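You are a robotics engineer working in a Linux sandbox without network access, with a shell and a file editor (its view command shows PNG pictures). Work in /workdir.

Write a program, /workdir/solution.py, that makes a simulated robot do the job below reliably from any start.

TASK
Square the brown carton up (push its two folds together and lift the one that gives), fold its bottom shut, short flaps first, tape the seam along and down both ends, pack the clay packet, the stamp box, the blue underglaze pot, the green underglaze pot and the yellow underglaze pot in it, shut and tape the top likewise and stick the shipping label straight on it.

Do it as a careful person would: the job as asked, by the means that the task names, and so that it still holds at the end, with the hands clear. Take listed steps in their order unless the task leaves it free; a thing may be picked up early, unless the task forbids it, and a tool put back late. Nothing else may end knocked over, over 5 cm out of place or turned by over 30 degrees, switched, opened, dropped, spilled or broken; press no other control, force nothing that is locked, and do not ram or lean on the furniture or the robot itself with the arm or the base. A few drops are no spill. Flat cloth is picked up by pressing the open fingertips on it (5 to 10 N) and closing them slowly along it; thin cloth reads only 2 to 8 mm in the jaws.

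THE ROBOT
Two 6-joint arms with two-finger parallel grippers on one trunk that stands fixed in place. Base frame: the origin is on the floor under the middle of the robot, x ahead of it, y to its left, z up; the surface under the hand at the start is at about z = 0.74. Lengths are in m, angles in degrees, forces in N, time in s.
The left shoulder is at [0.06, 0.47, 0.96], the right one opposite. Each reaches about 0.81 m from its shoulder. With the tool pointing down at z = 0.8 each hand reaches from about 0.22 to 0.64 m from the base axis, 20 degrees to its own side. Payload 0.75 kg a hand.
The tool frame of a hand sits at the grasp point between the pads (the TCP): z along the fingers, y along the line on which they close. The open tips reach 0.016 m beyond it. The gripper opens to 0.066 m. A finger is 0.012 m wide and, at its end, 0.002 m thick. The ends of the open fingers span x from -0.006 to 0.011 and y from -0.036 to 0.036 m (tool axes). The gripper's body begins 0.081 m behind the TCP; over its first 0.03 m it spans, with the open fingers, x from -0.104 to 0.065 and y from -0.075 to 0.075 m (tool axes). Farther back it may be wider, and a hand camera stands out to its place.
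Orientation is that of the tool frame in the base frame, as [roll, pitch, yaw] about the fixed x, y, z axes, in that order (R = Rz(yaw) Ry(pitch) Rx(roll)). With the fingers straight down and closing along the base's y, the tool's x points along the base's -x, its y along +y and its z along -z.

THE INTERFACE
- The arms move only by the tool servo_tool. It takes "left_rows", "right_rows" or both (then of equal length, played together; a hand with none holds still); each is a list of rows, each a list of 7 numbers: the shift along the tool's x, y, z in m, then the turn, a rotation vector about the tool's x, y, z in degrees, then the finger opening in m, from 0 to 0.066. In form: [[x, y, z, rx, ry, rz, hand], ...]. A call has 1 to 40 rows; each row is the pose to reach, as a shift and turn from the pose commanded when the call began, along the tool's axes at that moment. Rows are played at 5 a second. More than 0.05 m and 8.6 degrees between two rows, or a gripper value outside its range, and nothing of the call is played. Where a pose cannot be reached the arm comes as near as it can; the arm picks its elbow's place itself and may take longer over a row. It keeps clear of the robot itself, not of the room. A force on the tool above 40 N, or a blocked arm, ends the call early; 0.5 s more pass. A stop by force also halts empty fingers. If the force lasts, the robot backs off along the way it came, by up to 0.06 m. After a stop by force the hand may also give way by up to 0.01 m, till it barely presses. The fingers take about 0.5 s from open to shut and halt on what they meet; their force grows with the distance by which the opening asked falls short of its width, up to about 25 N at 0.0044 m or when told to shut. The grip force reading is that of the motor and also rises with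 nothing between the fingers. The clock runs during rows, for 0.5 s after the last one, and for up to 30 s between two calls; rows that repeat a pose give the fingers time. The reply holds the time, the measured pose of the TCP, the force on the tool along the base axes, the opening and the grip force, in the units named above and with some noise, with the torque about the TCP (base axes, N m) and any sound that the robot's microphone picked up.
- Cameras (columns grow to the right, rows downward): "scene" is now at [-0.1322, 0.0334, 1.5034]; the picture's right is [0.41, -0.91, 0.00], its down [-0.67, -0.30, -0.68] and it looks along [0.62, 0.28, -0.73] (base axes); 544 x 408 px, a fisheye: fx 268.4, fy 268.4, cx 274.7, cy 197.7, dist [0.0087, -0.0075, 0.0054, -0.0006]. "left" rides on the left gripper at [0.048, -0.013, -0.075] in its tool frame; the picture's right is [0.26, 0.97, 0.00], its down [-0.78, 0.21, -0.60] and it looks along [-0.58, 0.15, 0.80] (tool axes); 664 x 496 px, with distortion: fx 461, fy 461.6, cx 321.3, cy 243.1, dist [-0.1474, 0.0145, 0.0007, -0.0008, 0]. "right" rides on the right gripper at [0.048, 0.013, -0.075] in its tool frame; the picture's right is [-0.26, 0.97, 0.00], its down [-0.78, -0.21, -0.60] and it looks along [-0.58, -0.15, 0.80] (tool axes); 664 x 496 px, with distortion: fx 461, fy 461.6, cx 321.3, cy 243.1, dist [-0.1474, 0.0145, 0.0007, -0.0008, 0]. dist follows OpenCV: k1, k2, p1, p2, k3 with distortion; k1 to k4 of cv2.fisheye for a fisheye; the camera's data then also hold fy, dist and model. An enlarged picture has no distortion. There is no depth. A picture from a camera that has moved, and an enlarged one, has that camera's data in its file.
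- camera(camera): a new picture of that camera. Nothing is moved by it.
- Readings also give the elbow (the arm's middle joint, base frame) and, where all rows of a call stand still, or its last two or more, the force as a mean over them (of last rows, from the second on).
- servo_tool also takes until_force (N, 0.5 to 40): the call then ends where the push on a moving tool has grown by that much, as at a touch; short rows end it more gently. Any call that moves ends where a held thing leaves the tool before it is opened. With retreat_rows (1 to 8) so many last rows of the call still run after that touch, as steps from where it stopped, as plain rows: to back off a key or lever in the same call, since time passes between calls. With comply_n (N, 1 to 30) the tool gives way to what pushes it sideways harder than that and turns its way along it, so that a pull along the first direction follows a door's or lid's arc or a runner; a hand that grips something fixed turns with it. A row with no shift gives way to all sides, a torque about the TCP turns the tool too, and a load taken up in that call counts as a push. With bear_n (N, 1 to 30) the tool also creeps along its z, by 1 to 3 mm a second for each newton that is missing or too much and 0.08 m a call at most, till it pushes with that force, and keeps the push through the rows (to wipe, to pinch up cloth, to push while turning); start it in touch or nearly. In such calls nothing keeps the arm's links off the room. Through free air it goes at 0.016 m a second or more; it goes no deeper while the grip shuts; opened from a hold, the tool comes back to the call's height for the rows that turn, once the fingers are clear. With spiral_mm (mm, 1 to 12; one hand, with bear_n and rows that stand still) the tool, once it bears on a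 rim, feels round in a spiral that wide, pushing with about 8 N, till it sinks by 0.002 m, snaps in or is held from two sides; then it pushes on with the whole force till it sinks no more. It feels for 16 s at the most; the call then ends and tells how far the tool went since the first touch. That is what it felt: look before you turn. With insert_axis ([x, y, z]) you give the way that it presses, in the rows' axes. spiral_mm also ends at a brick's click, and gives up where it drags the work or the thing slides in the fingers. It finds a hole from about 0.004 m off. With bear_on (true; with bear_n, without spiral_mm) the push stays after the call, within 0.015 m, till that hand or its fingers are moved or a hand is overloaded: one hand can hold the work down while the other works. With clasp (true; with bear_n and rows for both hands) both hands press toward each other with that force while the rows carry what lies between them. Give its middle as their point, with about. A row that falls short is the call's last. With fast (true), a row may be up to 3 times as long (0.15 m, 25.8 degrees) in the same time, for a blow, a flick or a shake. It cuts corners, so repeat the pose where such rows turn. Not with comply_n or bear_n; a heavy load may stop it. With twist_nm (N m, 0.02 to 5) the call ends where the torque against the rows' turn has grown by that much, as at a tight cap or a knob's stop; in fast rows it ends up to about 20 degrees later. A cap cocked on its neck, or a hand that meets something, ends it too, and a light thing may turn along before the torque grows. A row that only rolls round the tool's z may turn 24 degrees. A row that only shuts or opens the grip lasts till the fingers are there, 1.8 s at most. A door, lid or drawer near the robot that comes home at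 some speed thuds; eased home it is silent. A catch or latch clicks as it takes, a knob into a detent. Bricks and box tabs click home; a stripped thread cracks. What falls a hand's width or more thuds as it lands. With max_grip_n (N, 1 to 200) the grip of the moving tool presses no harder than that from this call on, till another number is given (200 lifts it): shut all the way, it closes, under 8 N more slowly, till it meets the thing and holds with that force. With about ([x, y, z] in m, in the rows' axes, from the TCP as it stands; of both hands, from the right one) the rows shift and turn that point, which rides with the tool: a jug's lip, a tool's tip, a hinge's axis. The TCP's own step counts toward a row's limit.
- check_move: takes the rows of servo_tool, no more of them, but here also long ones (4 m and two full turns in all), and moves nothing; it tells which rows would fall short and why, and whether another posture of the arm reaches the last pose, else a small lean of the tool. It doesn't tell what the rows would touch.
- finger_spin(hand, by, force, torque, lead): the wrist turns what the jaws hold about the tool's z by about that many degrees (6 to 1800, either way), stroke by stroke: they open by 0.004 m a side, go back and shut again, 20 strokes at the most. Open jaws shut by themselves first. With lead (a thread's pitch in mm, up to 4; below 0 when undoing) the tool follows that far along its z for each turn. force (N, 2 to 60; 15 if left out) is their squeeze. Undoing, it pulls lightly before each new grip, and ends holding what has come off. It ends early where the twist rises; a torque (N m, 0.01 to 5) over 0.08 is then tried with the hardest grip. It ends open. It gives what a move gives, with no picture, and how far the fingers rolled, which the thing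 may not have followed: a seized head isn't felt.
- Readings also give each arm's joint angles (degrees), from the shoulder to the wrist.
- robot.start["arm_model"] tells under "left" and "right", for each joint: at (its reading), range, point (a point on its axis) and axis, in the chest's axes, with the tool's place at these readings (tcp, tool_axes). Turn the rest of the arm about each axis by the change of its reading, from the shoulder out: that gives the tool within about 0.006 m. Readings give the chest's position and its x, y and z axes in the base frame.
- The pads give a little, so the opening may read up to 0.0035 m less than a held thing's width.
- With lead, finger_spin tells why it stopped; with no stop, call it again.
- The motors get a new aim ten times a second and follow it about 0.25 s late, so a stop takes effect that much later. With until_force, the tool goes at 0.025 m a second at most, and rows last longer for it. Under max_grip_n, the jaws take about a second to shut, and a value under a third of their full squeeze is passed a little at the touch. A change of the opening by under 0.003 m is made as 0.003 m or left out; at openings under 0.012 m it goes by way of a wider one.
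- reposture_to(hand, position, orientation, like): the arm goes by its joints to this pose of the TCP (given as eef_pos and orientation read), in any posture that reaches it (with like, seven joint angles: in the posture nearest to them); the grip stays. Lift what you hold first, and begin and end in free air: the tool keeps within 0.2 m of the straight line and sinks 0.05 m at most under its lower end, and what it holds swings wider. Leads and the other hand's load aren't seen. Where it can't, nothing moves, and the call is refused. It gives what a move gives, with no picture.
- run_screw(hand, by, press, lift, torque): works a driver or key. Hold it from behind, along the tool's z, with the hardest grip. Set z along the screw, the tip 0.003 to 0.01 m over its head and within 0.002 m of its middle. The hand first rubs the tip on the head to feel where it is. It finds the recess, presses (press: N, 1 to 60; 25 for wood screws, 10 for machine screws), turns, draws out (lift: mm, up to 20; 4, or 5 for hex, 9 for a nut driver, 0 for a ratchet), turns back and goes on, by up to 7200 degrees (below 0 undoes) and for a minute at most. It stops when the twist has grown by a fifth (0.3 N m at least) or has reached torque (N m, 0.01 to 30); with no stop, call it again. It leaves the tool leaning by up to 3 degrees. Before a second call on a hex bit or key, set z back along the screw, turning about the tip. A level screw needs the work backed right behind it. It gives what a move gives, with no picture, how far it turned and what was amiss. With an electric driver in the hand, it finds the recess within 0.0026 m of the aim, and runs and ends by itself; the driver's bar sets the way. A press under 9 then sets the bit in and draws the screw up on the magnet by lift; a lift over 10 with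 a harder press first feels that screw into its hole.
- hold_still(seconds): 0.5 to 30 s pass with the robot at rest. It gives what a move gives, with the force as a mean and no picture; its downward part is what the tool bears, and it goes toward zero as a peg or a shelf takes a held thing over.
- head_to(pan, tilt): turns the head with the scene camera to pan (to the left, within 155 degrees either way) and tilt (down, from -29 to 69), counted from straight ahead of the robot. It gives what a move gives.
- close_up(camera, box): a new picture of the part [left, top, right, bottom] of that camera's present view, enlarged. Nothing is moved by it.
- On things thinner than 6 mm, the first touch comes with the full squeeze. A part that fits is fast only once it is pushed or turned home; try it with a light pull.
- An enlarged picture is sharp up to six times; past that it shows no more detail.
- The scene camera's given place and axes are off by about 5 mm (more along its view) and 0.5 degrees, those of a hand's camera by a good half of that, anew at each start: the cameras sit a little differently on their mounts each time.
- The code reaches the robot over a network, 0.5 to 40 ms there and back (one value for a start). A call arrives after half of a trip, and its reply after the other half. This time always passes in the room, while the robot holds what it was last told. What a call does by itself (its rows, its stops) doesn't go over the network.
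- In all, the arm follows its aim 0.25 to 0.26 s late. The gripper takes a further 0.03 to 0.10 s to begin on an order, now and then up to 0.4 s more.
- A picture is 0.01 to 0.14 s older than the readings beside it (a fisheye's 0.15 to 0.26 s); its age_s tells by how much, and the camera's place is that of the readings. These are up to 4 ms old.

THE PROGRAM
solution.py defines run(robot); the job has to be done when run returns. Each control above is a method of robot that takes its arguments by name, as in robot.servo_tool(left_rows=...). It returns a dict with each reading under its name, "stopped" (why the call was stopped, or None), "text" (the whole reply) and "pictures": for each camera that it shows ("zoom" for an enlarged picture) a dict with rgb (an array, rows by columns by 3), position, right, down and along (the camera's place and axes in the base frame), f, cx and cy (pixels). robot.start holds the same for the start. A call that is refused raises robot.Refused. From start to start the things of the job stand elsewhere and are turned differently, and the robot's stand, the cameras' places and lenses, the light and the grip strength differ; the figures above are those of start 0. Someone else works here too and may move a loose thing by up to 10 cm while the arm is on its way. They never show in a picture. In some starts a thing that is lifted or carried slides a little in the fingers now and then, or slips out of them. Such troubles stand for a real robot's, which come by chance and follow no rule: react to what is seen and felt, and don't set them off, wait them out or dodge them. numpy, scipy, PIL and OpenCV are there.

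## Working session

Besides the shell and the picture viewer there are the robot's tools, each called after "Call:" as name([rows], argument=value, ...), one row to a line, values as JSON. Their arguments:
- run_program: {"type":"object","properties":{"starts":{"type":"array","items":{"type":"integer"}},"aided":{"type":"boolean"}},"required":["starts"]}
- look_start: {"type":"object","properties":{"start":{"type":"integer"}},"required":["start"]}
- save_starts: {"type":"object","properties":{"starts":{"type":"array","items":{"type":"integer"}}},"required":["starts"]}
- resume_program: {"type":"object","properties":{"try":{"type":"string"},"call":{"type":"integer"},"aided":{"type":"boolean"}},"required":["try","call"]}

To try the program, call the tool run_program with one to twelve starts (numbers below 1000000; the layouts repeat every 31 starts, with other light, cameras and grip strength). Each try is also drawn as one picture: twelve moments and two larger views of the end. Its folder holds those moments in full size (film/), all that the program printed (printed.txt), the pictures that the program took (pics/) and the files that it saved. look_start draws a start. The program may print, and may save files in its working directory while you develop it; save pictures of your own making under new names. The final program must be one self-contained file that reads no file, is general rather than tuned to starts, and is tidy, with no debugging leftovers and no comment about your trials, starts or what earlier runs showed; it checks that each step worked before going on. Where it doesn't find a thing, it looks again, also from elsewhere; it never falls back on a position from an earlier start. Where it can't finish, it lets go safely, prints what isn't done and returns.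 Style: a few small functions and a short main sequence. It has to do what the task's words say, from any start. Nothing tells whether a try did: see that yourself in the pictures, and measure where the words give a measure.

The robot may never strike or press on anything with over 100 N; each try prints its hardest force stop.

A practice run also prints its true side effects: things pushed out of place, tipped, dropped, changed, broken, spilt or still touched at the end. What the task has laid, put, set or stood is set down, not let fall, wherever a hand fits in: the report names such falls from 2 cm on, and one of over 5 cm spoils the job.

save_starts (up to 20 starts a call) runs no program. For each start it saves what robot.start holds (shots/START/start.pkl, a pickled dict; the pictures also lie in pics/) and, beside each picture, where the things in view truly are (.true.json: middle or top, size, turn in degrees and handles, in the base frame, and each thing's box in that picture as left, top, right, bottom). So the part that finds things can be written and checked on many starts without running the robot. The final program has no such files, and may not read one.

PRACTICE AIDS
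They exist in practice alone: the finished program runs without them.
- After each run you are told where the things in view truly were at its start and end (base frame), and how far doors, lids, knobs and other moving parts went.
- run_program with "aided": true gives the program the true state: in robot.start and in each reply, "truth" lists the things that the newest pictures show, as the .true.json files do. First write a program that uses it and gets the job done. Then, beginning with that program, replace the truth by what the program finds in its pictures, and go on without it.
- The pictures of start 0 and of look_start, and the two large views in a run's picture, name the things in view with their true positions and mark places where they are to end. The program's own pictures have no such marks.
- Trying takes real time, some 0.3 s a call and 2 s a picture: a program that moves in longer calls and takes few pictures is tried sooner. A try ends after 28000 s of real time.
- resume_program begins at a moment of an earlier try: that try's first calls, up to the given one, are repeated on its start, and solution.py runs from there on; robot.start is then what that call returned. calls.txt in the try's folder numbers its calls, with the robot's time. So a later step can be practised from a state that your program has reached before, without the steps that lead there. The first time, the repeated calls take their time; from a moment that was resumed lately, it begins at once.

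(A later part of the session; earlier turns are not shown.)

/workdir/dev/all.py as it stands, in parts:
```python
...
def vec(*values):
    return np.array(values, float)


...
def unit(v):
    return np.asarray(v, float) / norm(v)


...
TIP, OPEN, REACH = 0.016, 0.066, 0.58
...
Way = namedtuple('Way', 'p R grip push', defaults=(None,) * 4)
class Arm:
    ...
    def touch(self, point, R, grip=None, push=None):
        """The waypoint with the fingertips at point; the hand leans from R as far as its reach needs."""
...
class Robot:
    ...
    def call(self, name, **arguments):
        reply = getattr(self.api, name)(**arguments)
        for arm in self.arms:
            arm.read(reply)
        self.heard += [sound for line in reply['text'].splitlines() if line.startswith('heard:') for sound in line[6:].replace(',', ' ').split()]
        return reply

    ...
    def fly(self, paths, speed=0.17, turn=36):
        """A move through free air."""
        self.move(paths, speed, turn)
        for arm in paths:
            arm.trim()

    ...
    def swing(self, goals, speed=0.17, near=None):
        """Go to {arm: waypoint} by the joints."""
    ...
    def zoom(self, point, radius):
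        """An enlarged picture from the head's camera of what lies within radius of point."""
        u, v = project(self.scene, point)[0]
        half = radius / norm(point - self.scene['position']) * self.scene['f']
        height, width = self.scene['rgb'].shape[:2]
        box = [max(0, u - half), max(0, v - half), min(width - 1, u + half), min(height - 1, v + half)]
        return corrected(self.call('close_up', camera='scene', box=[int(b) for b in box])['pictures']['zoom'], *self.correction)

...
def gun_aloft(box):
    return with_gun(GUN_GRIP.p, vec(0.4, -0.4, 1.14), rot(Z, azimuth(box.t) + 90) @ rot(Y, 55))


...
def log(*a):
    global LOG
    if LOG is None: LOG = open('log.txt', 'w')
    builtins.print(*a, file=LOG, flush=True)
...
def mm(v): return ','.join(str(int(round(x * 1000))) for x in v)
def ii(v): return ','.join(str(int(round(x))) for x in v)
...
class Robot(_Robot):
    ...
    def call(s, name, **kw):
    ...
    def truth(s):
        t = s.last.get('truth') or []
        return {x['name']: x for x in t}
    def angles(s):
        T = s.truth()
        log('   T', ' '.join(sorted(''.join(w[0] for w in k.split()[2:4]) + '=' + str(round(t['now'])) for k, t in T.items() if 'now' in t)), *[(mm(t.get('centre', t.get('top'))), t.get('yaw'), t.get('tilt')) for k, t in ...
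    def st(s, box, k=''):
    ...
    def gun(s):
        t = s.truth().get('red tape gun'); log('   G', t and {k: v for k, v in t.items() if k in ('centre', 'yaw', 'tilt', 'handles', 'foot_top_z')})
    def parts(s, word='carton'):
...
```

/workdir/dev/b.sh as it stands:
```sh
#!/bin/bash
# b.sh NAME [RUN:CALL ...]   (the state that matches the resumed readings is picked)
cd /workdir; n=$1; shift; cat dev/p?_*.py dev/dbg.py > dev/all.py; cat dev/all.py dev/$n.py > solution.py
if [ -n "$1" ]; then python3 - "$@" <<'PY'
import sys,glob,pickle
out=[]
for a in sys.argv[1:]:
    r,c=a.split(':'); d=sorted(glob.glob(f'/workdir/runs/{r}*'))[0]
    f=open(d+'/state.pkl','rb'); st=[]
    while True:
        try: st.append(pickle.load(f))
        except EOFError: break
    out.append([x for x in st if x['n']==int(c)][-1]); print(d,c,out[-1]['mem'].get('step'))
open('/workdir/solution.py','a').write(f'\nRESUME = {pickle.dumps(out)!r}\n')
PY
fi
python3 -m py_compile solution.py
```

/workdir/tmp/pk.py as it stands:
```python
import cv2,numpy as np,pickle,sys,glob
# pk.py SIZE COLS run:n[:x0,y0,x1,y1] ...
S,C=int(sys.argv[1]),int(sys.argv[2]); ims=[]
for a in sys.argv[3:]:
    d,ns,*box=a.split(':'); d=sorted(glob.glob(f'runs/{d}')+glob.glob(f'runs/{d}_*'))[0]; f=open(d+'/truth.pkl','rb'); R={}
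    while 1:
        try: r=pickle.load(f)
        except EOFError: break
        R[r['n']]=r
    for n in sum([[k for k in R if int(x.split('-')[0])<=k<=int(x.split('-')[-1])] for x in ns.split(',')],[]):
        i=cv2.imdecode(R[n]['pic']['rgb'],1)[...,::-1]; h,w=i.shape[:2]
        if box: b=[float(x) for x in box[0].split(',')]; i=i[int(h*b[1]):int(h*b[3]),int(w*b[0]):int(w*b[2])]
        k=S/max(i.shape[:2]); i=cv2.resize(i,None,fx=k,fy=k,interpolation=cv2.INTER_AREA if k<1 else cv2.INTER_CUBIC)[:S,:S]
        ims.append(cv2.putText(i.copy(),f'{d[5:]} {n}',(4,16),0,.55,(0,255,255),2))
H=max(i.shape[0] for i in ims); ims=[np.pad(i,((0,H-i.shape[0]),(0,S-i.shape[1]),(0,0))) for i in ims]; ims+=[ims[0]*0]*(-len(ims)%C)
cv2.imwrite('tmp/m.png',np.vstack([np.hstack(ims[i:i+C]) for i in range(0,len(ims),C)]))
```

```bash
cd /workdir && cut -c1-220 runs/158_start158/log.txt | grep -v " pv " | sed "s/'foot_top_z'/z/; s/'handles'/h/; s/'centre'/c/" | head -70; python3 tmp/pk.py 330 5 158_start158:500-640
```

```text
   gun 570,-534,769 175 True
   fallen R p573,-535,762 e3,-1,-2 r0,0,0 f-2,0,2 w22 q-7,48,74,-2,60,-3 |
   G {c: [0.47, -0.509, 0.767], 'yaw': 174.0, 'tilt': 176, z: [0.727, 0.807], h: [[0.561, -0.536, 0.761]]}
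   hung R p621,-524,1023 e-1,-1,-3 r0,0,0 f-9,2,-5 w22 q-9,18,82,15,46,-29 |
   G {c: [0.643, -0.504, 0.915], 'yaw': 9.0, 'tilt': 70, z: [0.761, 1.069], h: [[0.615, -0.527, 1.003]]}
   laid R p392,-563,784 e6,1,4 r0,-2,0 f-7,2,10 w22 q-15,20,122,-1,38,-27 |
   G {c: [0.482, -0.531, 0.773], 'yaw': 10.0, 'tilt': 6, z: [0.728, 0.818], h: [[0.393, -0.564, 0.763]]}
   gun 444,-557,769 9 False
   ! 519 take_gun>swing>fly>gets_through heard: thud stopped in row 31 (right hand): the held thing left the tool; the commanded pose is now the measured one
519 R p418,-418,1132 e0,0,0 r0,0,0 f-1,0,-1 w0 q2,-5,84,10,93,-24 |
   gun 552,-557,769 158 True
   fallen R p552,-558,761 e0,0,-3 r0,0,0 f-2,1,2 w22 q-9,45,80,-2,58,11 |
   G {c: [0.463, -0.505, 0.767], 'yaw': 157.0, 'tilt': 176, z: [0.727, 0.808], h: [[0.542, -0.558, 0.761]]}
   hung R p620,-523,1020 e-2,0,-6 r0,1,0 f-8,2,-5 w22 q-9,18,83,16,45,-30 |
   G {c: [0.644, -0.505, 0.915], 'yaw': 9.0, 'tilt': 68, z: [0.761, 1.068], h: [[0.612, -0.527, 1.001]]}
   laid R p394,-564,785 e8,0,5 r0,-1,0 f-7,0,8 w22 q-15,20,122,-1,38,-28 |
   G {c: [0.482, -0.532, 0.773], 'yaw': 10.0, 'tilt': 6, z: [0.728, 0.818], h: [[0.393, -0.565, 0.763]]}
   gun 444,-557,769 10 False
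## aloft 0 548 R p400,-401,1142 e0,-1,2 r0,0,0 f5,0,0 w22 q4,-10,87,12,91,-49 |
   ! 549 gets_through heard: thud
   G {c: [0.437, -0.445, 0.767], 'yaw': -171.0, 'tilt': 176, z: [0.727, 0.808], h: [[0.532, -0.448, 0.761]]}
   gun 540,-443,769 -170 True
   fallen R p540,-442,761 e0,2,-3 r0,0,0 f2,0,3 w22 q4,42,86,-2,54,-8 |
   G {c: [0.436, -0.445, 0.767], 'yaw': -170.0, 'tilt': 176, z: [0.727, 0.807], h: [[0.531, -0.445, 0.761]]}
   hung R p620,-522,1019 e-2,1,-7 r0,1,0 f-7,1,-6 w22 q-9,18,82,16,46,-30 |
   G {c: [0.638, -0.504, 0.913], 'yaw': 9.0, 'tilt': 71, z: [0.759, 1.068], h: [[0.611, -0.526, 1.002]]}
   laid R p394,-561,785 e8,3,6 r0,-2,-1 f-7,1,14 w22 q-15,20,122,-1,38,-27 |
   G {c: [0.48, -0.531, 0.773], 'yaw': 9.0, 'tilt': 6, z: [0.728, 0.818], h: [[0.391, -0.563, 0.763]]}
   gun 443,-555,769 9 False
   ! 574 take_gun>try_gun>gets_through stopped in row 11 (right hand): the held thing left the tool; the commanded pose is now the measured one
574 R p480,-546,855 e0,0,0 r0,0,0 f2,-1,0 w5 q-10,23,98,-2,60,159 |
   gun 452,-573,769 10 False
## aloft 1 592 R p402,-403,1142 e2,-3,2 r0,0,0 f6,0,0 w22 q4,-9,86,12,92,-49 |
   ! 593 gets_through heard: thud
   G {c: [0.611, -0.496, 0.767], 'yaw': -104.0, 'tilt': 176, z: [0.727, 0.808], h: [[0.651, -0.41, 0.761]]}
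   gun 649,-401,769 -103 True
   fallen R p650,-399,762 e2,2,-2 r0,0,1 f2,1,3 w23 q8,62,45,-2,70,-72 |
   G {c: [0.609, -0.496, 0.767], 'yaw': -102.0, 'tilt': 176, z: [0.728, 0.807], h: [[0.645, -0.408, 0.761]]}
   hung R p621,-522,1017 e-1,1,-9 r0,1,0 f8,-2,-3 w22 q-9,18,82,16,45,-30 |
   G {c: [0.643, -0.503, 0.91], 'yaw': 11.0, 'tilt': 69, z: [0.755, 1.064], h: [[0.613, -0.526, 0.997]]}
   laid R p391,-562,786 e5,2,6 r0,-1,-1 f-7,0,8 w22 q-15,20,123,-1,38,-27 |
   G {c: [0.479, -0.531, 0.772], 'yaw': 9.0, 'tilt': 5, z: [0.73, 0.815], h: [[0.39, -0.563, 0.764]]}
   gun 442,-555,769 9 False
## aloft 2 623 R p398,-401,1141 e-2,-1,1 r0,0,0 f5,1,-1 w22 q4,-10,88,12,91,-49 |
   ! 625 gets_through heard: thud
   G {c: [0.372, -0.543, 0.767], 'yaw': 100.0, 'tilt': 176, z: [0.727, 0.808], h: [[0.37, -0.638, 0.761]]}
   gun 370,-646,769 98 True
   ! 632 take_gun>turn_gun_over>swing>fly>gets_through stopped in row 12 (right hand): the force on the tool passed its limit at 40 N (the readings are from after the stop); the commanded pose is now the measured one
632 R p381,-581,935 e0,0,0 r0,0,0 f-1,0,-1 w56 q-19,2,112,-2,68,39 |
FAILURE an arm met something on its way [('main', 2434), ('take_gun', 1678), ('turn_gun_over', 1661), ('swing', 334), ('fly', 304), ('move', 300)]
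```

View /workdir/tmp/m.png

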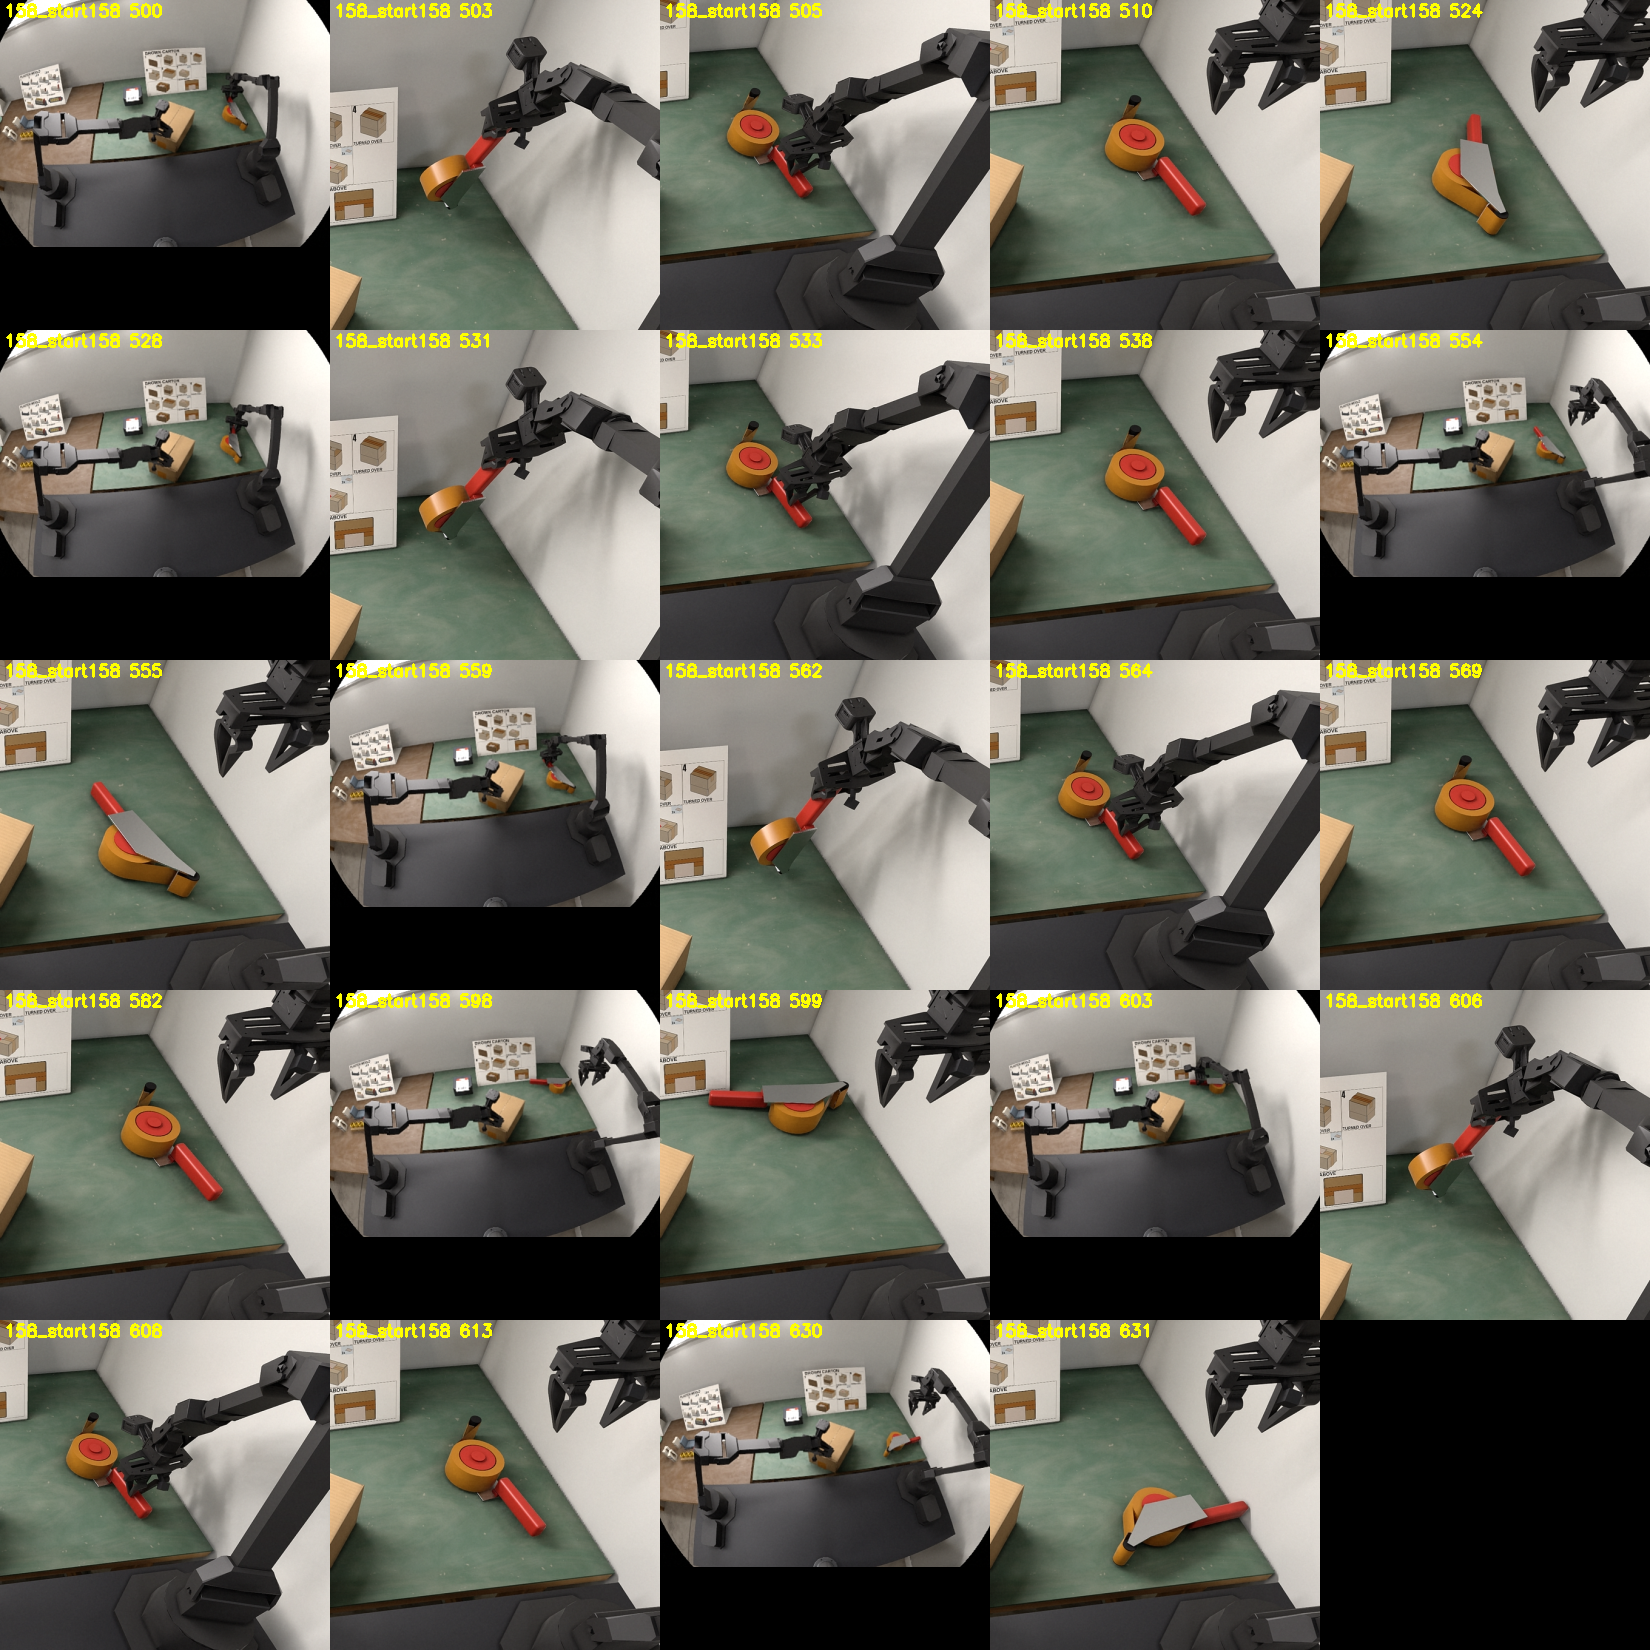

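```bash
cd /workdir && cut -c1-250 runs/154_start158/log.txt | head -40; grep -h "held thing" runs/*/log.txt | grep -i "gun\|tape" | sed 's/^ *! [0-9]* //' | cut -c1-130 | sort | uniq -c | sort -rn | head -20; grep -l "tape.*held thing" runs/*/log.txt | tr '\n' ' '
```

```text
463 handle -35,1,-31 dir 77,-18,61 tilt 52 w 0.0218 ff None t None q -5,44,36,-6,114,162 f -12,1,-7
465 handle -35,-1,-32 dir 78,-19,60 tilt 46 w 0.0218 ff None t None q -4,38,43,-4,111,131 f 8,0,-4
467 handle -33,-4,-33 dir 77,-19,61 tilt 39 w 0.0218 ff None t None q -2,29,51,-1,107,101 f 11,0,-1
469 handle -27,-6,-35 dir 73,-18,66 tilt 38 w 0.0218 ff None t None q 0,21,58,1,104,72 f 9,0,-1
471 handle -22,-5,-37 dir 69,-18,70 tilt 43 w 0.0218 ff None t None q 1,13,66,4,100,42 f 8,0,-1
473 handle -19,-3,-37 dir 69,-18,70 tilt 51 w 0.0218 ff None t None q 2,5,74,6,97,10 f 8,0,0
475 no gun
   ! 476 swing>fly>gets_through>slow stopped in row 1 (right hand): the held thing left the tool; the commanded pose is now the measured one
476 R p424,-411,1138 e0,0,0 r0,0,0 f-1,0,-1 w0 q4,-4,82,9,93,-22 |
477 no gun
FAILURE a thing slipped out of the hand [('main', 2408), ('swing', 334), ('fly', 304), ('move', 299), ('gets_through', 269)]
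      1 take_gun>try_gun>gets_through stopped in row 11 (right hand): the held thing left the tool; the commanded pose is now the measured
      1 take_gun>swing>fly>gets_through heard: thud stopped in row 31 (right hand): the held thing left the tool; the commanded pose is no
      1 persist>seal>tape>take_gun>try_gun>gets_through stopped in row 7 (right hand): the held thing left the tool; the commanded pose is
      1 persist>seal>tape>take_gun>try_gun>gets_through stopped in row 3 (right hand): the held thing left the tool; the commanded pose is
      1 persist>seal>tape>take_gun>try_gun>gets_through stopped in row 13 (right hand): the held thing left the tool; the commanded pose i
      1 persist>seal>tape>take_gun>try_gun>gets_through stopped in row 12 (right hand): the held thing left the tool; the commanded pose i
      1 persist>seal>tape>take_gun>try_gun>fly>gets_through stopped in row 4 (right hand): the held thing left the tool; the commanded pos
      1 persist>seal>tape>take_gun>swing>fly>gets_through heard: thud stopped in row 32 (right hand): the held thing left the tool; the co
      1 persist>seal>tape>take_gun>swing>fly>gets_through heard: thud stopped in row 3 (right hand): the held thing left the tool; the com
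runs/130_start26/log.txt runs/131_start43/log.txt runs/132_start53/log.txt runs/142_start136/log.txt runs/149_start1010/log.txt runs/153_start158/log.txt runs/153_start160/log.txt 
```

```bash
cd /workdir && grep -A1 "held thing" runs/153_start160/log.txt runs/1[34]*/log.txt | grep -A1 "tape" | cut -c1-210; sed -n 509,520p runs/158_start158/calls.txt; cat > dev/e204.py <<'E'
def main(b):
    b.quiet=True; B=b.bench; R=b.right; log(R)
    with suppress(Dropped):
        for k in range(14):
            b.fly({R:R.touch(R.goal.p+R.goal.R@Z*TIP+(vec(-.02,.005,.035) if k<8 else vec(0,.04*(-1)**k,0)),R.goal.R)}); log(k,R)
        b.swing({R:gun_aloft(B.box)}); log('aloft',R)
    log('end',R)
E
dev/b.sh e204 158_start158:518
```

```text
runs/153_start160/log.txt:   ! 544 persist>seal>tape>take_gun>swing>fly>gets_through heard: thud stopped in row 3 (right hand): the held thing left the tool; the commanded pose is now the measured one
runs/153_start160/log.txt-544 R p398,-400,1145 e0,0,0 r0,0,0 f-1,1,-1 w0 q5,-10,87,12,87,-47 |
--
runs/130_start26/log.txt:   ! 451 persist>seal>tape>take_gun>try_gun>gets_through stopped in row 13 (right hand): the held thing left the tool; the commanded pose is now the measured one
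runs/130_start26/log.txt-451 R p462,-549,868 e0,0,0 r0,0,0 f0,0,1 w4 q-11,19,102,1,57,154 |
--
runs/131_start43/log.txt:   ! 477 persist>seal>tape>take_gun>try_gun>gets_through stopped in row 3 (right hand): the held thing left the tool; the commanded pose is now the measured one
runs/131_start43/log.txt-477 R p592,-618,764 e0,0,0 r0,0,0 f-4,0,0 w22 q-13,55,59,-5,64,170 |
--
runs/132_start53/log.txt:   ! 462 persist>seal>tape>take_gun>try_gun>fly>gets_through stopped in row 4 (right hand): the held thing left the tool; the commanded pose is now the measured one
runs/132_start53/log.txt-462 R p481,-514,946 e0,0,0 r0,0,0 f2,0,0 w0 q-7,20,86,0,84,-169 |
--
runs/142_start136/log.txt:   ! 482 persist>seal>tape>take_gun>try_gun>gets_through stopped in row 12 (right hand): the held thing left the tool; the commanded pose is now the measured one
runs/142_start136/log.txt-482 R p486,-611,770 e0,0,0 r0,0,0 f0,0,2 w22 q-16,36,96,-4,46,164 |
--
runs/149_start1010/log.txt:   ! 488 persist>seal>tape>take_gun>try_gun>gets_through stopped in row 7 (right hand): the held thing left the tool; the commanded pose is now the measured one
runs/149_start1010/log.txt-488 R p480,-649,823 e0,0,0 r0,0,0 f2,-1,-1 w0 q-23,31,93,-1,57,155 |
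509 1070.0 s servo_tool
510 1070.1 s close_up
511 1076.7 s servo_tool
512 1077.8 s servo_tool
513 1080.7 s servo_tool
514 1084.8 s servo_tool
515 1087.9 s servo_tool
516 1089.3 s servo_tool
517 1091.0 s servo_tool
518 1091.7 s servo_tool
519 1098.9 s servo_tool
520 1100.0 s servo_tool
/workdir/runs/158_start158 518 long2
```

Call:
resume_program(try="158_start158", call=518, aided=true)

```text
start 158: the program ran to its end; ended at 1105 s after 16 calls; force stops 0; side effects: carton back top is still touched; carton front top is still touched; tape gun is still touched; picture: runs/159_start158/film.png
truly, at the start (base frame, m): brown carton middle [0.361, -0.134, 0.742], turned -11.0 degrees; clay packet middle [0.554, 0.242, 0.759], turned -22.0 degrees; brown carton inside top [0.351, -0.183, 0.818], turned -11.0 degrees; stamp box middle [0.425, 0.062, 0.756], turned -95.0 degrees; blue underglaze pot middle [0.548, 0.125, 0.763], turned 167.0 degrees; green underglaze pot middle [0.381, 0.168, 0.763], turned 168.0 degrees; yellow underglaze pot middle [0.31, 0.076, 0.763], turned -85.0 degrees; shipping label middle [0.629, 0.1, 0.815], turned -88.0 degrees; brown carton left wall middle [0.326, -0.127, 0.748], turned to 2.0 degrees (shut 90.0, open 0.0); brown carton left top flap middle [0.344, -0.039, 0.748], turned to 0.0 degrees (shut 90.0, open 0.0); brown carton left bottom flap middle [0.309, -0.216, 0.748], turned to 0.0 degrees (shut 90.0, open 0.0); brown carton front top flap middle [0.379, -0.042, 0.742], turned to 0.0 degrees (shut 90.0, open 0.0); brown carton front bottom flap middle [0.343, -0.226, 0.742], turned to 0.0 degrees (shut 90.0, open 0.0); brown carton back wall middle [0.508, -0.163, 0.751], turned to 178.0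 degrees (shut 90.0, open 0.0); brown carton back top flap middle [0.526, -0.071, 0.751], turned to 0.0 degrees (shut 90.0, open 0.0); brown carton back bottom flap middle [0.49, -0.255, 0.751], turned to 0.0 degrees (shut 90.0, open 0.0)
truly, at the end (base frame, m): brown carton middle [0.413, -0.048, 0.797], turned -36.0 degrees; clay packet middle [0.445, -0.138, 0.766], turned 145.0 degrees; shipping label middle [0.629, 0.1, 0.815], turned -88.0 degrees; brown carton left top flap middle [0.312, -0.067, 0.847], turned to 93.8 degrees (shut 90.0, open 0.0); red tape gun middle [0.399, -0.483, 1.174], turned 14.0 degrees; brown carton left wall middle [0.28, -0.045, 0.797], turned to 87.4 degrees (shut 90.0, open 0.0); brown carton front top flap middle [0.391, -0.078, 0.853], turned to 90.4 degrees (shut 90.0, open 0.0); brown carton back top flap middle [0.35, -0.144, 0.853], turned to 90.5 degrees (shut 90.0, open 0.0); brown carton back wall middle [0.328, -0.175, 0.797], turned to 92.6 degrees (shut 90.0, open 0.0); brown carton right top flap middle [0.429, -0.156, 0.845], turned to 96.3 degrees (shut 90.0, open 0.0); brown carton right wall middle [0.461, -0.177, 0.797], turned to 87.4 degrees (shut 90.0, open 0.0); label feeder middle [0.655, 0.101, 0.777], turned -88.0 degrees
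truly, parts that move: brown carton left wall turns from 90 (shut) to 0 (open) degrees: 2 at the start, 2 to 87.5 on the way, 87.4 at the end; brown carton left top flap turns from 90 (shut) to 0 (open) degrees: 0 at the start, 0 to 93.8 on the way, 93.8 at the end; brown carton left bottom flap turns from 90 (shut) to 0 (open) degrees: 0 at the start, 0 to 0 on the way, 0 at the end; brown carton front top flap turns from 90 (shut) to 0 (open) degrees: 0 at the start, 0 to 90.4 on the way, 90.4 at the end; brown carton front bottom flap turns from 90 (shut) to 0 (open) degrees: 0 at the start, 0 to 0 on the way, 0 at the end; brown carton back wall turns from 90 (shut) to 0 (open) degrees: 178 at the start, 92.5 to 178 on the way, 92.6 at the end; brown carton back top flap turns from 90 (shut) to 0 (open) degrees: 0 at the start, 0 to 90.5 on the way, 90.5 at the end; brown carton back bottom flap turns from 90 (shut) to 0 (open) degrees: 0 at the start, 0 to 90.1 on the way, 90 at the end
```

```bash
cd /workdir && cut -c1-200 runs/159_start158/log.txt
```

```text
R p503,-544,986 e0,2,-1 r0,0,0 f-8,1,-5 w22 q-7,29,64,-7,102,161 |
0 R p485,-541,1019 e2,1,-3 r0,0,0 f9,-1,-2 w22 q-7,25,65,-6,106,161 |
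1 R p462,-538,1058 e-1,-1,1 r0,0,0 f4,0,-5 w22 q-7,19,65,-7,110,161 |
2 R p443,-534,1092 e0,-2,0 r0,0,0 f0,0,-7 w22 q-7,16,64,-7,116,161 |
3 R p421,-528,1127 e-2,-2,0 r0,0,0 f0,0,-7 w22 q-6,13,62,-7,120,161 |
   ! no IK 523 right 1 403,-522,1162 d 0.558 fly>gets_through
4 R p409,-523,1146 e6,-1,-16 r0,1,0 f-1,-1,-7 w22 q-6,12,59,-7,125,161 |
   ! no IK 524 right 0 393,-519,1179 d 0.563 fly>gets_through
5 R p407,-522,1149 e23,-5,-48 r0,1,0 f1,-1,-6 w22 q-6,12,59,-7,126,161 |
   ! no IK 525 right 0 373,-514,1214 d 0.574 fly>gets_through
6 R p404,-522,1153 e42,-10,-79 r1,3,0 f4,0,-4 w22 q-6,11,59,-7,126,161 |
   ! no IK 526 right 0 351,-509,1250 d 0.578 fly>gets_through
7 R p400,-521,1162 e60,-16,-106 r3,13,-1 f5,0,-2 w22 q-6,10,59,-7,126,161 |
   ! no IK 527 right 0 339,-486,1267 d 0.578 fly>gets_through
8 R p394,-517,1171 e55,-51,-96 r3,11,-1 f6,-1,0 w22 q-5,8,59,-7,126,161 |
   ! no IK 528 right 0 339,-486,1267 d 0.578 fly>gets_through
9 R p389,-514,1179 e50,-8,-88 r2,10,-1 f6,-1,0 w22 q-4,6,59,-7,126,162 |
   ! no IK 529 right 0 339,-486,1267 d 0.578 fly>gets_through
10 R p383,-512,1187 e44,-46,-80 r2,8,-1 f6,-1,1 w22 q-4,5,59,-8,126,162 |
   ! no IK 530 right 0 339,-486,1267 d 0.578 fly>gets_through
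11 R p379,-509,1193 e40,-3,-74 r2,7,-1 f6,0,-1 w22 q-4,4,59,-8,126,162 |
   ! no IK 531 right 0 339,-486,1267 d 0.578 fly>gets_through
12 R p376,-507,1197 e37,-41,-70 r1,7,-1 f5,-1,-1 w22 q-3,3,59,-8,126,163 |
   ! no IK 532 right 0 339,-486,1267 d 0.578 fly>gets_through
13 R p369,-505,1205 e30,1,-62 r1,5,-1 f6,-1,2 w22 q-3,2,59,-8,126,163 |
   ! no IK 533 right 0 358,-510,1236 d 0.567 swing>fly>gets_through
aloft R p368,-508,1207 e-32,-108,67 r-16,-6,143 f5,0,0 w22 q-3,1,59,-9,126,155 |
end R p368,-508,1207 e-32,-108,67 r-16,-6,143 f5,0,0 w22 q-3,1,59,-9,126,155 |
```

```bash
cd /workdir && cat > dev/e204.py <<'E'
def main(b):
    b.quiet=True; B=b.bench; R=b.right; log(R)
    with suppress(Dropped):
        p0,R0=R.goal[:2]; L=0
        for k in range(16):
            b.fly({R:Way(p0+vec(-.08,.05,.04)*((k+1)%2),R0)}); L+=.1; log(k,round(L,2),R.width)
        b.swing({R:gun_aloft(B.box)}); log('aloft',R)
    log('end',R)
E
dev/b.sh e204 158_start158:518
```

```text
/workdir/runs/158_start158 518 long2
```

Call:
resume_program(try="158_start158", call=518, aided=true)

```text
start 158: the program ran to its end; ended at 1121 s after 18 calls; force stops 0; side effects: carton back top is still touched; carton front top is still touched; tape gun is still touched; picture: runs/160_start158/film.png
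truly, at the start (base frame, m): brown carton middle [0.361, -0.134, 0.742], turned -11.0 degrees; clay packet middle [0.554, 0.242, 0.759], turned -22.0 degrees; brown carton inside top [0.351, -0.183, 0.818], turned -11.0 degrees; stamp box middle [0.425, 0.062, 0.756], turned -95.0 degrees; blue underglaze pot middle [0.548, 0.125, 0.763], turned 167.0 degrees; green underglaze pot middle [0.381, 0.168, 0.763], turned 168.0 degrees; yellow underglaze pot middle [0.31, 0.076, 0.763], turned -85.0 degrees; shipping label middle [0.629, 0.1, 0.815], turned -88.0 degrees; brown carton left wall middle [0.326, -0.127, 0.748], turned to 2.0 degrees (shut 90.0, open 0.0); brown carton left top flap middle [0.344, -0.039, 0.748], turned to 0.0 degrees (shut 90.0, open 0.0); brown carton left bottom flap middle [0.309, -0.216, 0.748], turned to 0.0 degrees (shut 90.0, open 0.0); brown carton front top flap middle [0.379, -0.042, 0.742], turned to 0.0 degrees (shut 90.0, open 0.0); brown carton front bottom flap middle [0.343, -0.226, 0.742], turned to 0.0 degrees (shut 90.0, open 0.0); brown carton back wall middle [0.508, -0.163, 0.751], turned to 178.0 degrees (shut 90.0, open 0.0); brown carton back top flap middle [0.526, -0.071, 0.751], turned to 0.0 degrees (shut 90.0, open 0.0); brown carton back bottom flap middle [0.49, -0.255, 0.751], turned to 0.0 degrees (shut 90.0, open 0.0)
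truly, at the end (base frame, m): brown carton middle [0.413, -0.048, 0.797], turned -36.0 degrees; clay packet middle [0.445, -0.138, 0.766], turned 145.0 degrees; shipping label middle [0.629, 0.1, 0.815], turned -88.0 degrees; brown carton left top flap middle [0.312, -0.067, 0.847], turned to 93.7 degrees (shut 90.0, open 0.0); red tape gun middle [0.39, -0.439, 1.098], turned -126.0 degrees; brown carton left wall middle [0.28, -0.046, 0.797], turned to 87.4 degrees (shut 90.0, open 0.0); brown carton front top flap middle [0.391, -0.079, 0.853], turned to 90.4 degrees (shut 90.0, open 0.0); brown carton back top flap middle [0.35, -0.145, 0.853], turned to 90.5 degrees (shut 90.0, open 0.0); brown carton back wall middle [0.328, -0.176, 0.797], turned to 92.6 degrees (shut 90.0, open 0.0); brown carton right top flap middle [0.429, -0.156, 0.845], turned to 96.3 degrees (shut 90.0, open 0.0); brown carton right wall middle [0.461, -0.178, 0.797], turned to 87.4 degrees (shut 90.0, open 0.0); label feeder middle [0.655, 0.101, 0.777], turned -88.0 degrees
truly, parts that move: brown carton left wall turns from 90 (shut) to 0 (open) degrees: 2 at the start, 2 to 87.5 on the way, 87.4 at the end; brown carton left top flap turns from 90 (shut) to 0 (open) degrees: 0 at the start, 0 to 93.8 on the way, 93.7 at the end; brown carton left bottom flap turns from 90 (shut) to 0 (open) degrees: 0 at the start, 0 to 0 on the way, 0 at the end; brown carton front top flap turns from 90 (shut) to 0 (open) degrees: 0 at the start, 0 to 90.4 on the way, 90.4 at the end; brown carton front bottom flap turns from 90 (shut) to 0 (open) degrees: 0 at the start, 0 to 0 on the way, 0 at the end; brown carton back wall turns from 90 (shut) to 0 (open) degrees: 178 at the start, 92.5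 to 178 on the way, 92.6 at the end; brown carton back top flap turns from 90 (shut) to 0 (open) degrees: 0 at the start, 0 to 90.5 on the way, 90.5 at the end; brown carton back bottom flap turns from 90 (shut) to 0 (open) degrees: 0 at the start, 0 to 0 on the way, 0 at the end
```

```bash
cd /workdir && cut -c1-200 runs/160_start158/log.txt
```

```text
R p503,-544,986 e0,2,-1 r0,0,0 f-8,1,-5 w22 q-7,29,64,-7,102,161 |
0 0.1 0.0218
1 0.2 0.0218
2 0.3 0.0218
3 0.4 0.0218
4 0.5 0.0218
5 0.6 0.0218
6 0.7 0.0218
7 0.8 0.0218
8 0.9 0.0218
9 1.0 0.0218
10 1.1 0.0218
11 1.2 0.0218
12 1.3 0.0218
13 1.4 0.0218
14 1.5 0.0218
15 1.6 0.0218
aloft R p398,-402,1143 e-2,-2,3 r0,-1,0 f5,0,0 w22 q4,-10,87,12,91,-50 |
end R p398,-402,1143 e-2,-2,3 r0,-1,0 f5,0,0 w22 q4,-10,87,12,91,-50 |
```

```bash
cd /workdir && cat > dev/e204.py <<'E'
def main(b):
    b.quiet=True; B=b.bench; R=b.right; log(R); b.call('hold_still',seconds=20)
    with suppress(Dropped):
        b.swing({R:gun_aloft(B.box)}); log('aloft',R)
    log('end',R)
E
dev/b.sh e204 158_start158:518
```

```text
/workdir/runs/158_start158 518 long2
```

Call:
resume_program(try="158_start158", call=518)

```text
start 158: the program ran to its end; ended at 1120 s after 2 calls; force stops 0; side effects: carton back top is still touched; carton front top is still touched; picture: runs/161_start158/film.png
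truly, at the start (base frame, m): brown carton middle [0.361, -0.134, 0.742], turned -11.0 degrees; clay packet middle [0.554, 0.242, 0.759], turned -22.0 degrees; brown carton inside top [0.351, -0.183, 0.818], turned -11.0 degrees; stamp box middle [0.425, 0.062, 0.756], turned -95.0 degrees; blue underglaze pot middle [0.548, 0.125, 0.763], turned 167.0 degrees; green underglaze pot middle [0.381, 0.168, 0.763], turned 168.0 degrees; yellow underglaze pot middle [0.31, 0.076, 0.763], turned -85.0 degrees; shipping label middle [0.629, 0.1, 0.815], turned -88.0 degrees; brown carton left wall middle [0.326, -0.127, 0.748], turned to 2.0 degrees (shut 90.0, open 0.0); brown carton left top flap middle [0.344, -0.039, 0.748], turned to 0.0 degrees (shut 90.0, open 0.0); brown carton left bottom flap middle [0.309, -0.216, 0.748], turned to 0.0 degrees (shut 90.0, open 0.0); brown carton front top flap middle [0.379, -0.042, 0.742], turned to 0.0 degrees (shut 90.0, open 0.0); brown carton front bottom flap middle [0.343, -0.226, 0.742], turned to 0.0 degrees (shut 90.0, open 0.0); brown carton back wall middle [0.508, -0.163, 0.751], turned to 178.0 degrees (shut 90.0, open 0.0); brown carton back top flap middle [0.526, -0.071, 0.751], turned to 0.0 degrees (shut 90.0, open 0.0); brown carton back bottom flap middle [0.49, -0.255, 0.751], turned to 0.0 degrees (shut 90.0, open 0.0)
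truly, at the end (base frame, m): brown carton middle [0.413, -0.048, 0.797], turned -36.0 degrees; clay packet middle [0.445, -0.138, 0.766], turned 145.0 degrees; shipping label middle [0.629, 0.1, 0.815], turned -88.0 degrees; brown carton left top flap middle [0.312, -0.067, 0.847], turned to 93.7 degrees (shut 90.0, open 0.0); brown carton left wall middle [0.28, -0.046, 0.797], turned to 87.4 degrees (shut 90.0, open 0.0); brown carton front top flap middle [0.391, -0.078, 0.854], turned to 88.3 degrees (shut 90.0, open 0.0); brown carton back top flap middle [0.35, -0.145, 0.853], turned to 89.5 degrees (shut 90.0, open 0.0); brown carton back wall middle [0.328, -0.176, 0.797], turned to 92.6 degrees (shut 90.0, open 0.0); brown carton right top flap middle [0.429, -0.156, 0.849], turned to 89.7 degrees (shut 90.0, open 0.0); brown carton right wall middle [0.461, -0.178, 0.797], turned to 87.4 degrees (shut 90.0, open 0.0); red tape gun middle [0.516, -0.519, 0.767], turned 159.0 degrees; label feeder middle [0.655, 0.101, 0.777], turned -88.0 degrees
truly, parts that move: brown carton left wall turns from 90 (shut) to 0 (open) degrees: 2 at the start, 2 to 87.5 on the way, 87.4 at the end; brown carton left top flap turns from 90 (shut) to 0 (open) degrees: 0 at the start, 0 to 93.8 on the way, 93.7 at the end; brown carton left bottom flap turns from 90 (shut) to 0 (open) degrees: 0 at the start, 0 to 0 on the way, 0 at the end; brown carton front top flap turns from 90 (shut) to 0 (open) degrees: 0 at the start, 0 to 90.4 on the way, 88.3 at the end; brown carton front bottom flap turns from 90 (shut) to 0 (open) degrees: 0 at the start, 0 to 0 on the way, 0 at the end; brown carton back wall turns from 90 (shut) to 0 (open) degrees: 178 at the start, 92.5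 to 178 on the way, 92.6 at the end; brown carton back top flap turns from 90 (shut) to 0 (open) degrees: 0 at the start, 0 to 90.5 on the way, 89.5 at the end; brown carton back bottom flap turns from 90 (shut) to 0 (open) degrees: 0 at the start, 0 to 0 on the way, 0 at the end
```

```bash
cd /workdir && cut -c1-200 runs/161_start158/log.txt
```

```text
R p503,-544,986 e0,2,-1 r0,0,0 f-8,1,-5 w22 q-7,29,64,-7,102,161 |
   ! 520 swing>fly>gets_through heard: thud stopped in row 32 (right hand): the held thing left the tool; the commanded pose is now the measured one
520 R p412,-413,1137 e0,0,0 r0,0,0 f0,0,1 w0 q3,-7,84,11,93,-32 |
end R p412,-413,1137 e0,0,0 r0,0,0 f0,0,1 w0 q3,-7,84,11,93,-32 |
```

```bash
cd /workdir && cat > dev/e204.py <<'E'
def main(b):
    b.quiet=True; B=b.bench; R=b.right; log(R)
    play=b.play; done=[0]
    def look():
        f=b.last.get('right_finger_force'); b.zoom(R.p,.2); g=b.truth().get('red tape gun')
        if not g: return log('none')
        h=np.array(g['handles'][0]); d=unit(np.array(g['centre'])-h)
        log(done[0],b.n,'h',mm((h-R.p)@R.R),'dir',ii(100*d@R.R),'tilt',g['tilt'],'w',R.width,f,mm(R.p),ii(R.q))
    def slow(steps,options):
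        while steps:
            k=25 if done[0]==0 else 1
            part,steps=steps[:k],steps[k:]; done[0]+=k
            s=play(part,options); look()
            if s: return s
    look(); b.play=slow
    with suppress(Dropped):
        b.swing({R:gun_aloft(B.box)}); log('aloft',R)
    log('end',R)
E
dev/b.sh e204 158_start158:518
```

```text
/workdir/runs/158_start158 518 long2
```

Call:
resume_program(try="158_start158", call=518, aided=true)

```text
start 158: the program ran to its end; ended at 1106 s after 23 calls; force stops 0; side effects: carton back top is still touched; carton front top is still touched; tape gun is still touched; picture: runs/162_start158/film.png
truly, at the start (base frame, m): brown carton middle [0.361, -0.134, 0.742], turned -11.0 degrees; clay packet middle [0.554, 0.242, 0.759], turned -22.0 degrees; brown carton inside top [0.351, -0.183, 0.818], turned -11.0 degrees; stamp box middle [0.425, 0.062, 0.756], turned -95.0 degrees; blue underglaze pot middle [0.548, 0.125, 0.763], turned 167.0 degrees; green underglaze pot middle [0.381, 0.168, 0.763], turned 168.0 degrees; yellow underglaze pot middle [0.31, 0.076, 0.763], turned -85.0 degrees; shipping label middle [0.629, 0.1, 0.815], turned -88.0 degrees; brown carton left wall middle [0.326, -0.127, 0.748], turned to 2.0 degrees (shut 90.0, open 0.0); brown carton left top flap middle [0.344, -0.039, 0.748], turned to 0.0 degrees (shut 90.0, open 0.0); brown carton left bottom flap middle [0.309, -0.216, 0.748], turned to 0.0 degrees (shut 90.0, open 0.0); brown carton front top flap middle [0.379, -0.042, 0.742], turned to 0.0 degrees (shut 90.0, open 0.0); brown carton front bottom flap middle [0.343, -0.226, 0.742], turned to 0.0 degrees (shut 90.0, open 0.0); brown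 carton back wall middle [0.508, -0.163, 0.751], turned to 178.0 degrees (shut 90.0, open 0.0); brown carton back top flap middle [0.526, -0.071, 0.751], turned to 0.0 degrees (shut 90.0, open 0.0); brown carton back bottom flap middle [0.49, -0.255, 0.751], turned to 0.0 degrees (shut 90.0, open 0.0)
truly, at the end (base frame, m): brown carton middle [0.413, -0.048, 0.797], turned -36.0 degrees; clay packet middle [0.445, -0.138, 0.766], turned 145.0 degrees; shipping label middle [0.629, 0.1, 0.815], turned -88.0 degrees; brown carton left top flap middle [0.312, -0.067, 0.847], turned to 93.8 degrees (shut 90.0, open 0.0); red tape gun middle [0.391, -0.44, 1.098], turned -126.0 degrees; brown carton left wall middle [0.28, -0.045, 0.797], turned to 87.4 degrees (shut 90.0, open 0.0); brown carton front top flap middle [0.391, -0.078, 0.853], turned to 90.4 degrees (shut 90.0, open 0.0); brown carton back top flap middle [0.35, -0.144, 0.853], turned to 90.5 degrees (shut 90.0, open 0.0); brown carton back wall middle [0.328, -0.175, 0.797], turned to 92.6 degrees (shut 90.0, open 0.0); brown carton right top flap middle [0.429, -0.156, 0.845], turned to 96.3 degrees (shut 90.0, open 0.0); brown carton right wall middle [0.461, -0.178, 0.797], turned to 87.4 degrees (shut 90.0, open 0.0); label feeder middle [0.655, 0.101, 0.777], turned -88.0 degrees
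truly, parts that move: brown carton left wall turns from 90 (shut) to 0 (open) degrees: 2 at the start, 2 to 87.5 on the way, 87.4 at the end; brown carton left top flap turns from 90 (shut) to 0 (open) degrees: 0 at the start, 0 to 93.8 on the way, 93.8 at the end; brown carton left bottom flap turns from 90 (shut) to 0 (open) degrees: 0 at the start, 0 to 0 on the way, 0 at the end; brown carton front top flap turns from 90 (shut) to 0 (open) degrees: 0 at the start, 0 to 90.4 on the way, 90.4 at the end; brown carton front bottom flap turns from 90 (shut) to 0 (open) degrees: 0 at the start, 0 to 0 on the way, 0 at the end; brown carton back wall turns from 90 (shut) to 0 (open) degrees: 178 at the start, 92.5 to 178 on the way, 92.6 at the end; brown carton back top flap turns from 90 (shut) to 0 (open) degrees: 0 at the start, 0 to 90.5 on the way, 90.5 at the end; brown carton back bottom flap turns from 90 (shut) to 0 (open) degrees: 0 at the start, 0 to 0 on the way, 0 at the end
```

```bash
cd /workdir && cut -c1-200 runs/162_start158/log.txt; python3 tmp/pk.py 400 4 162_start158:500-560
```

```text
R p503,-544,986 e0,2,-1 r0,0,0 f-8,1,-5 w22 q-7,29,64,-7,102,161 |
0 519 h -32,2,-30 dir 77,-19,61 tilt 53 w 0.0218 32.2 503,-544,986 -7,29,64,-7,102,161
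25 521 h -17,-3,-37 dir 67,-18,72 tilt 51 w 0.0218 32.5 442,-438,1105 1,2,80,7,95,11
26 523 h -16,-3,-38 dir 66,-18,73 tilt 53 w 0.0218 32.1 437,-434,1109 1,0,81,7,94,4
27 525 h -16,-2,-37 dir 67,-18,72 tilt 55 w 0.0218 32.3 433,-431,1113 1,-1,82,8,94,-2
28 527 h -16,-2,-37 dir 67,-18,72 tilt 57 w 0.0218 32.7 430,-427,1118 2,-2,82,8,94,-8
29 529 h -15,-1,-38 dir 66,-18,73 tilt 58 w 0.0218 31.6 426,-423,1120 2,-3,83,9,94,-14
30 531 h -16,0,-37 dir 67,-18,72 tilt 60 w 0.0218 32.6 421,-420,1124 2,-4,84,9,93,-20
31 533 h -16,1,-37 dir 66,-18,73 tilt 62 w 0.0218 33.0 416,-416,1129 2,-5,84,10,93,-26
32 535 h -16,0,-37 dir 67,-18,72 tilt 63 w 0.0218 32.4 413,-414,1132 3,-6,85,10,93,-32
33 537 h -16,1,-38 dir 66,-18,73 tilt 64 w 0.0218 32.6 408,-410,1136 3,-8,86,11,92,-38
34 539 h -16,1,-38 dir 66,-18,73 tilt 66 w 0.0218 32.4 403,-406,1140 3,-9,86,12,92,-44
35 541 h -16,2,-38 dir 66,-18,72 tilt 66 w 0.0218 32.1 399,-403,1143 4,-10,87,12,92,-50
aloft R p399,-403,1143 e-1,-3,3 r0,0,0 f6,0,0 w22 q4,-10,87,12,92,-50 |
end R p399,-403,1143 e-1,-3,3 r0,0,0 f6,0,0 w22 q4,-10,87,12,92,-50 |
```

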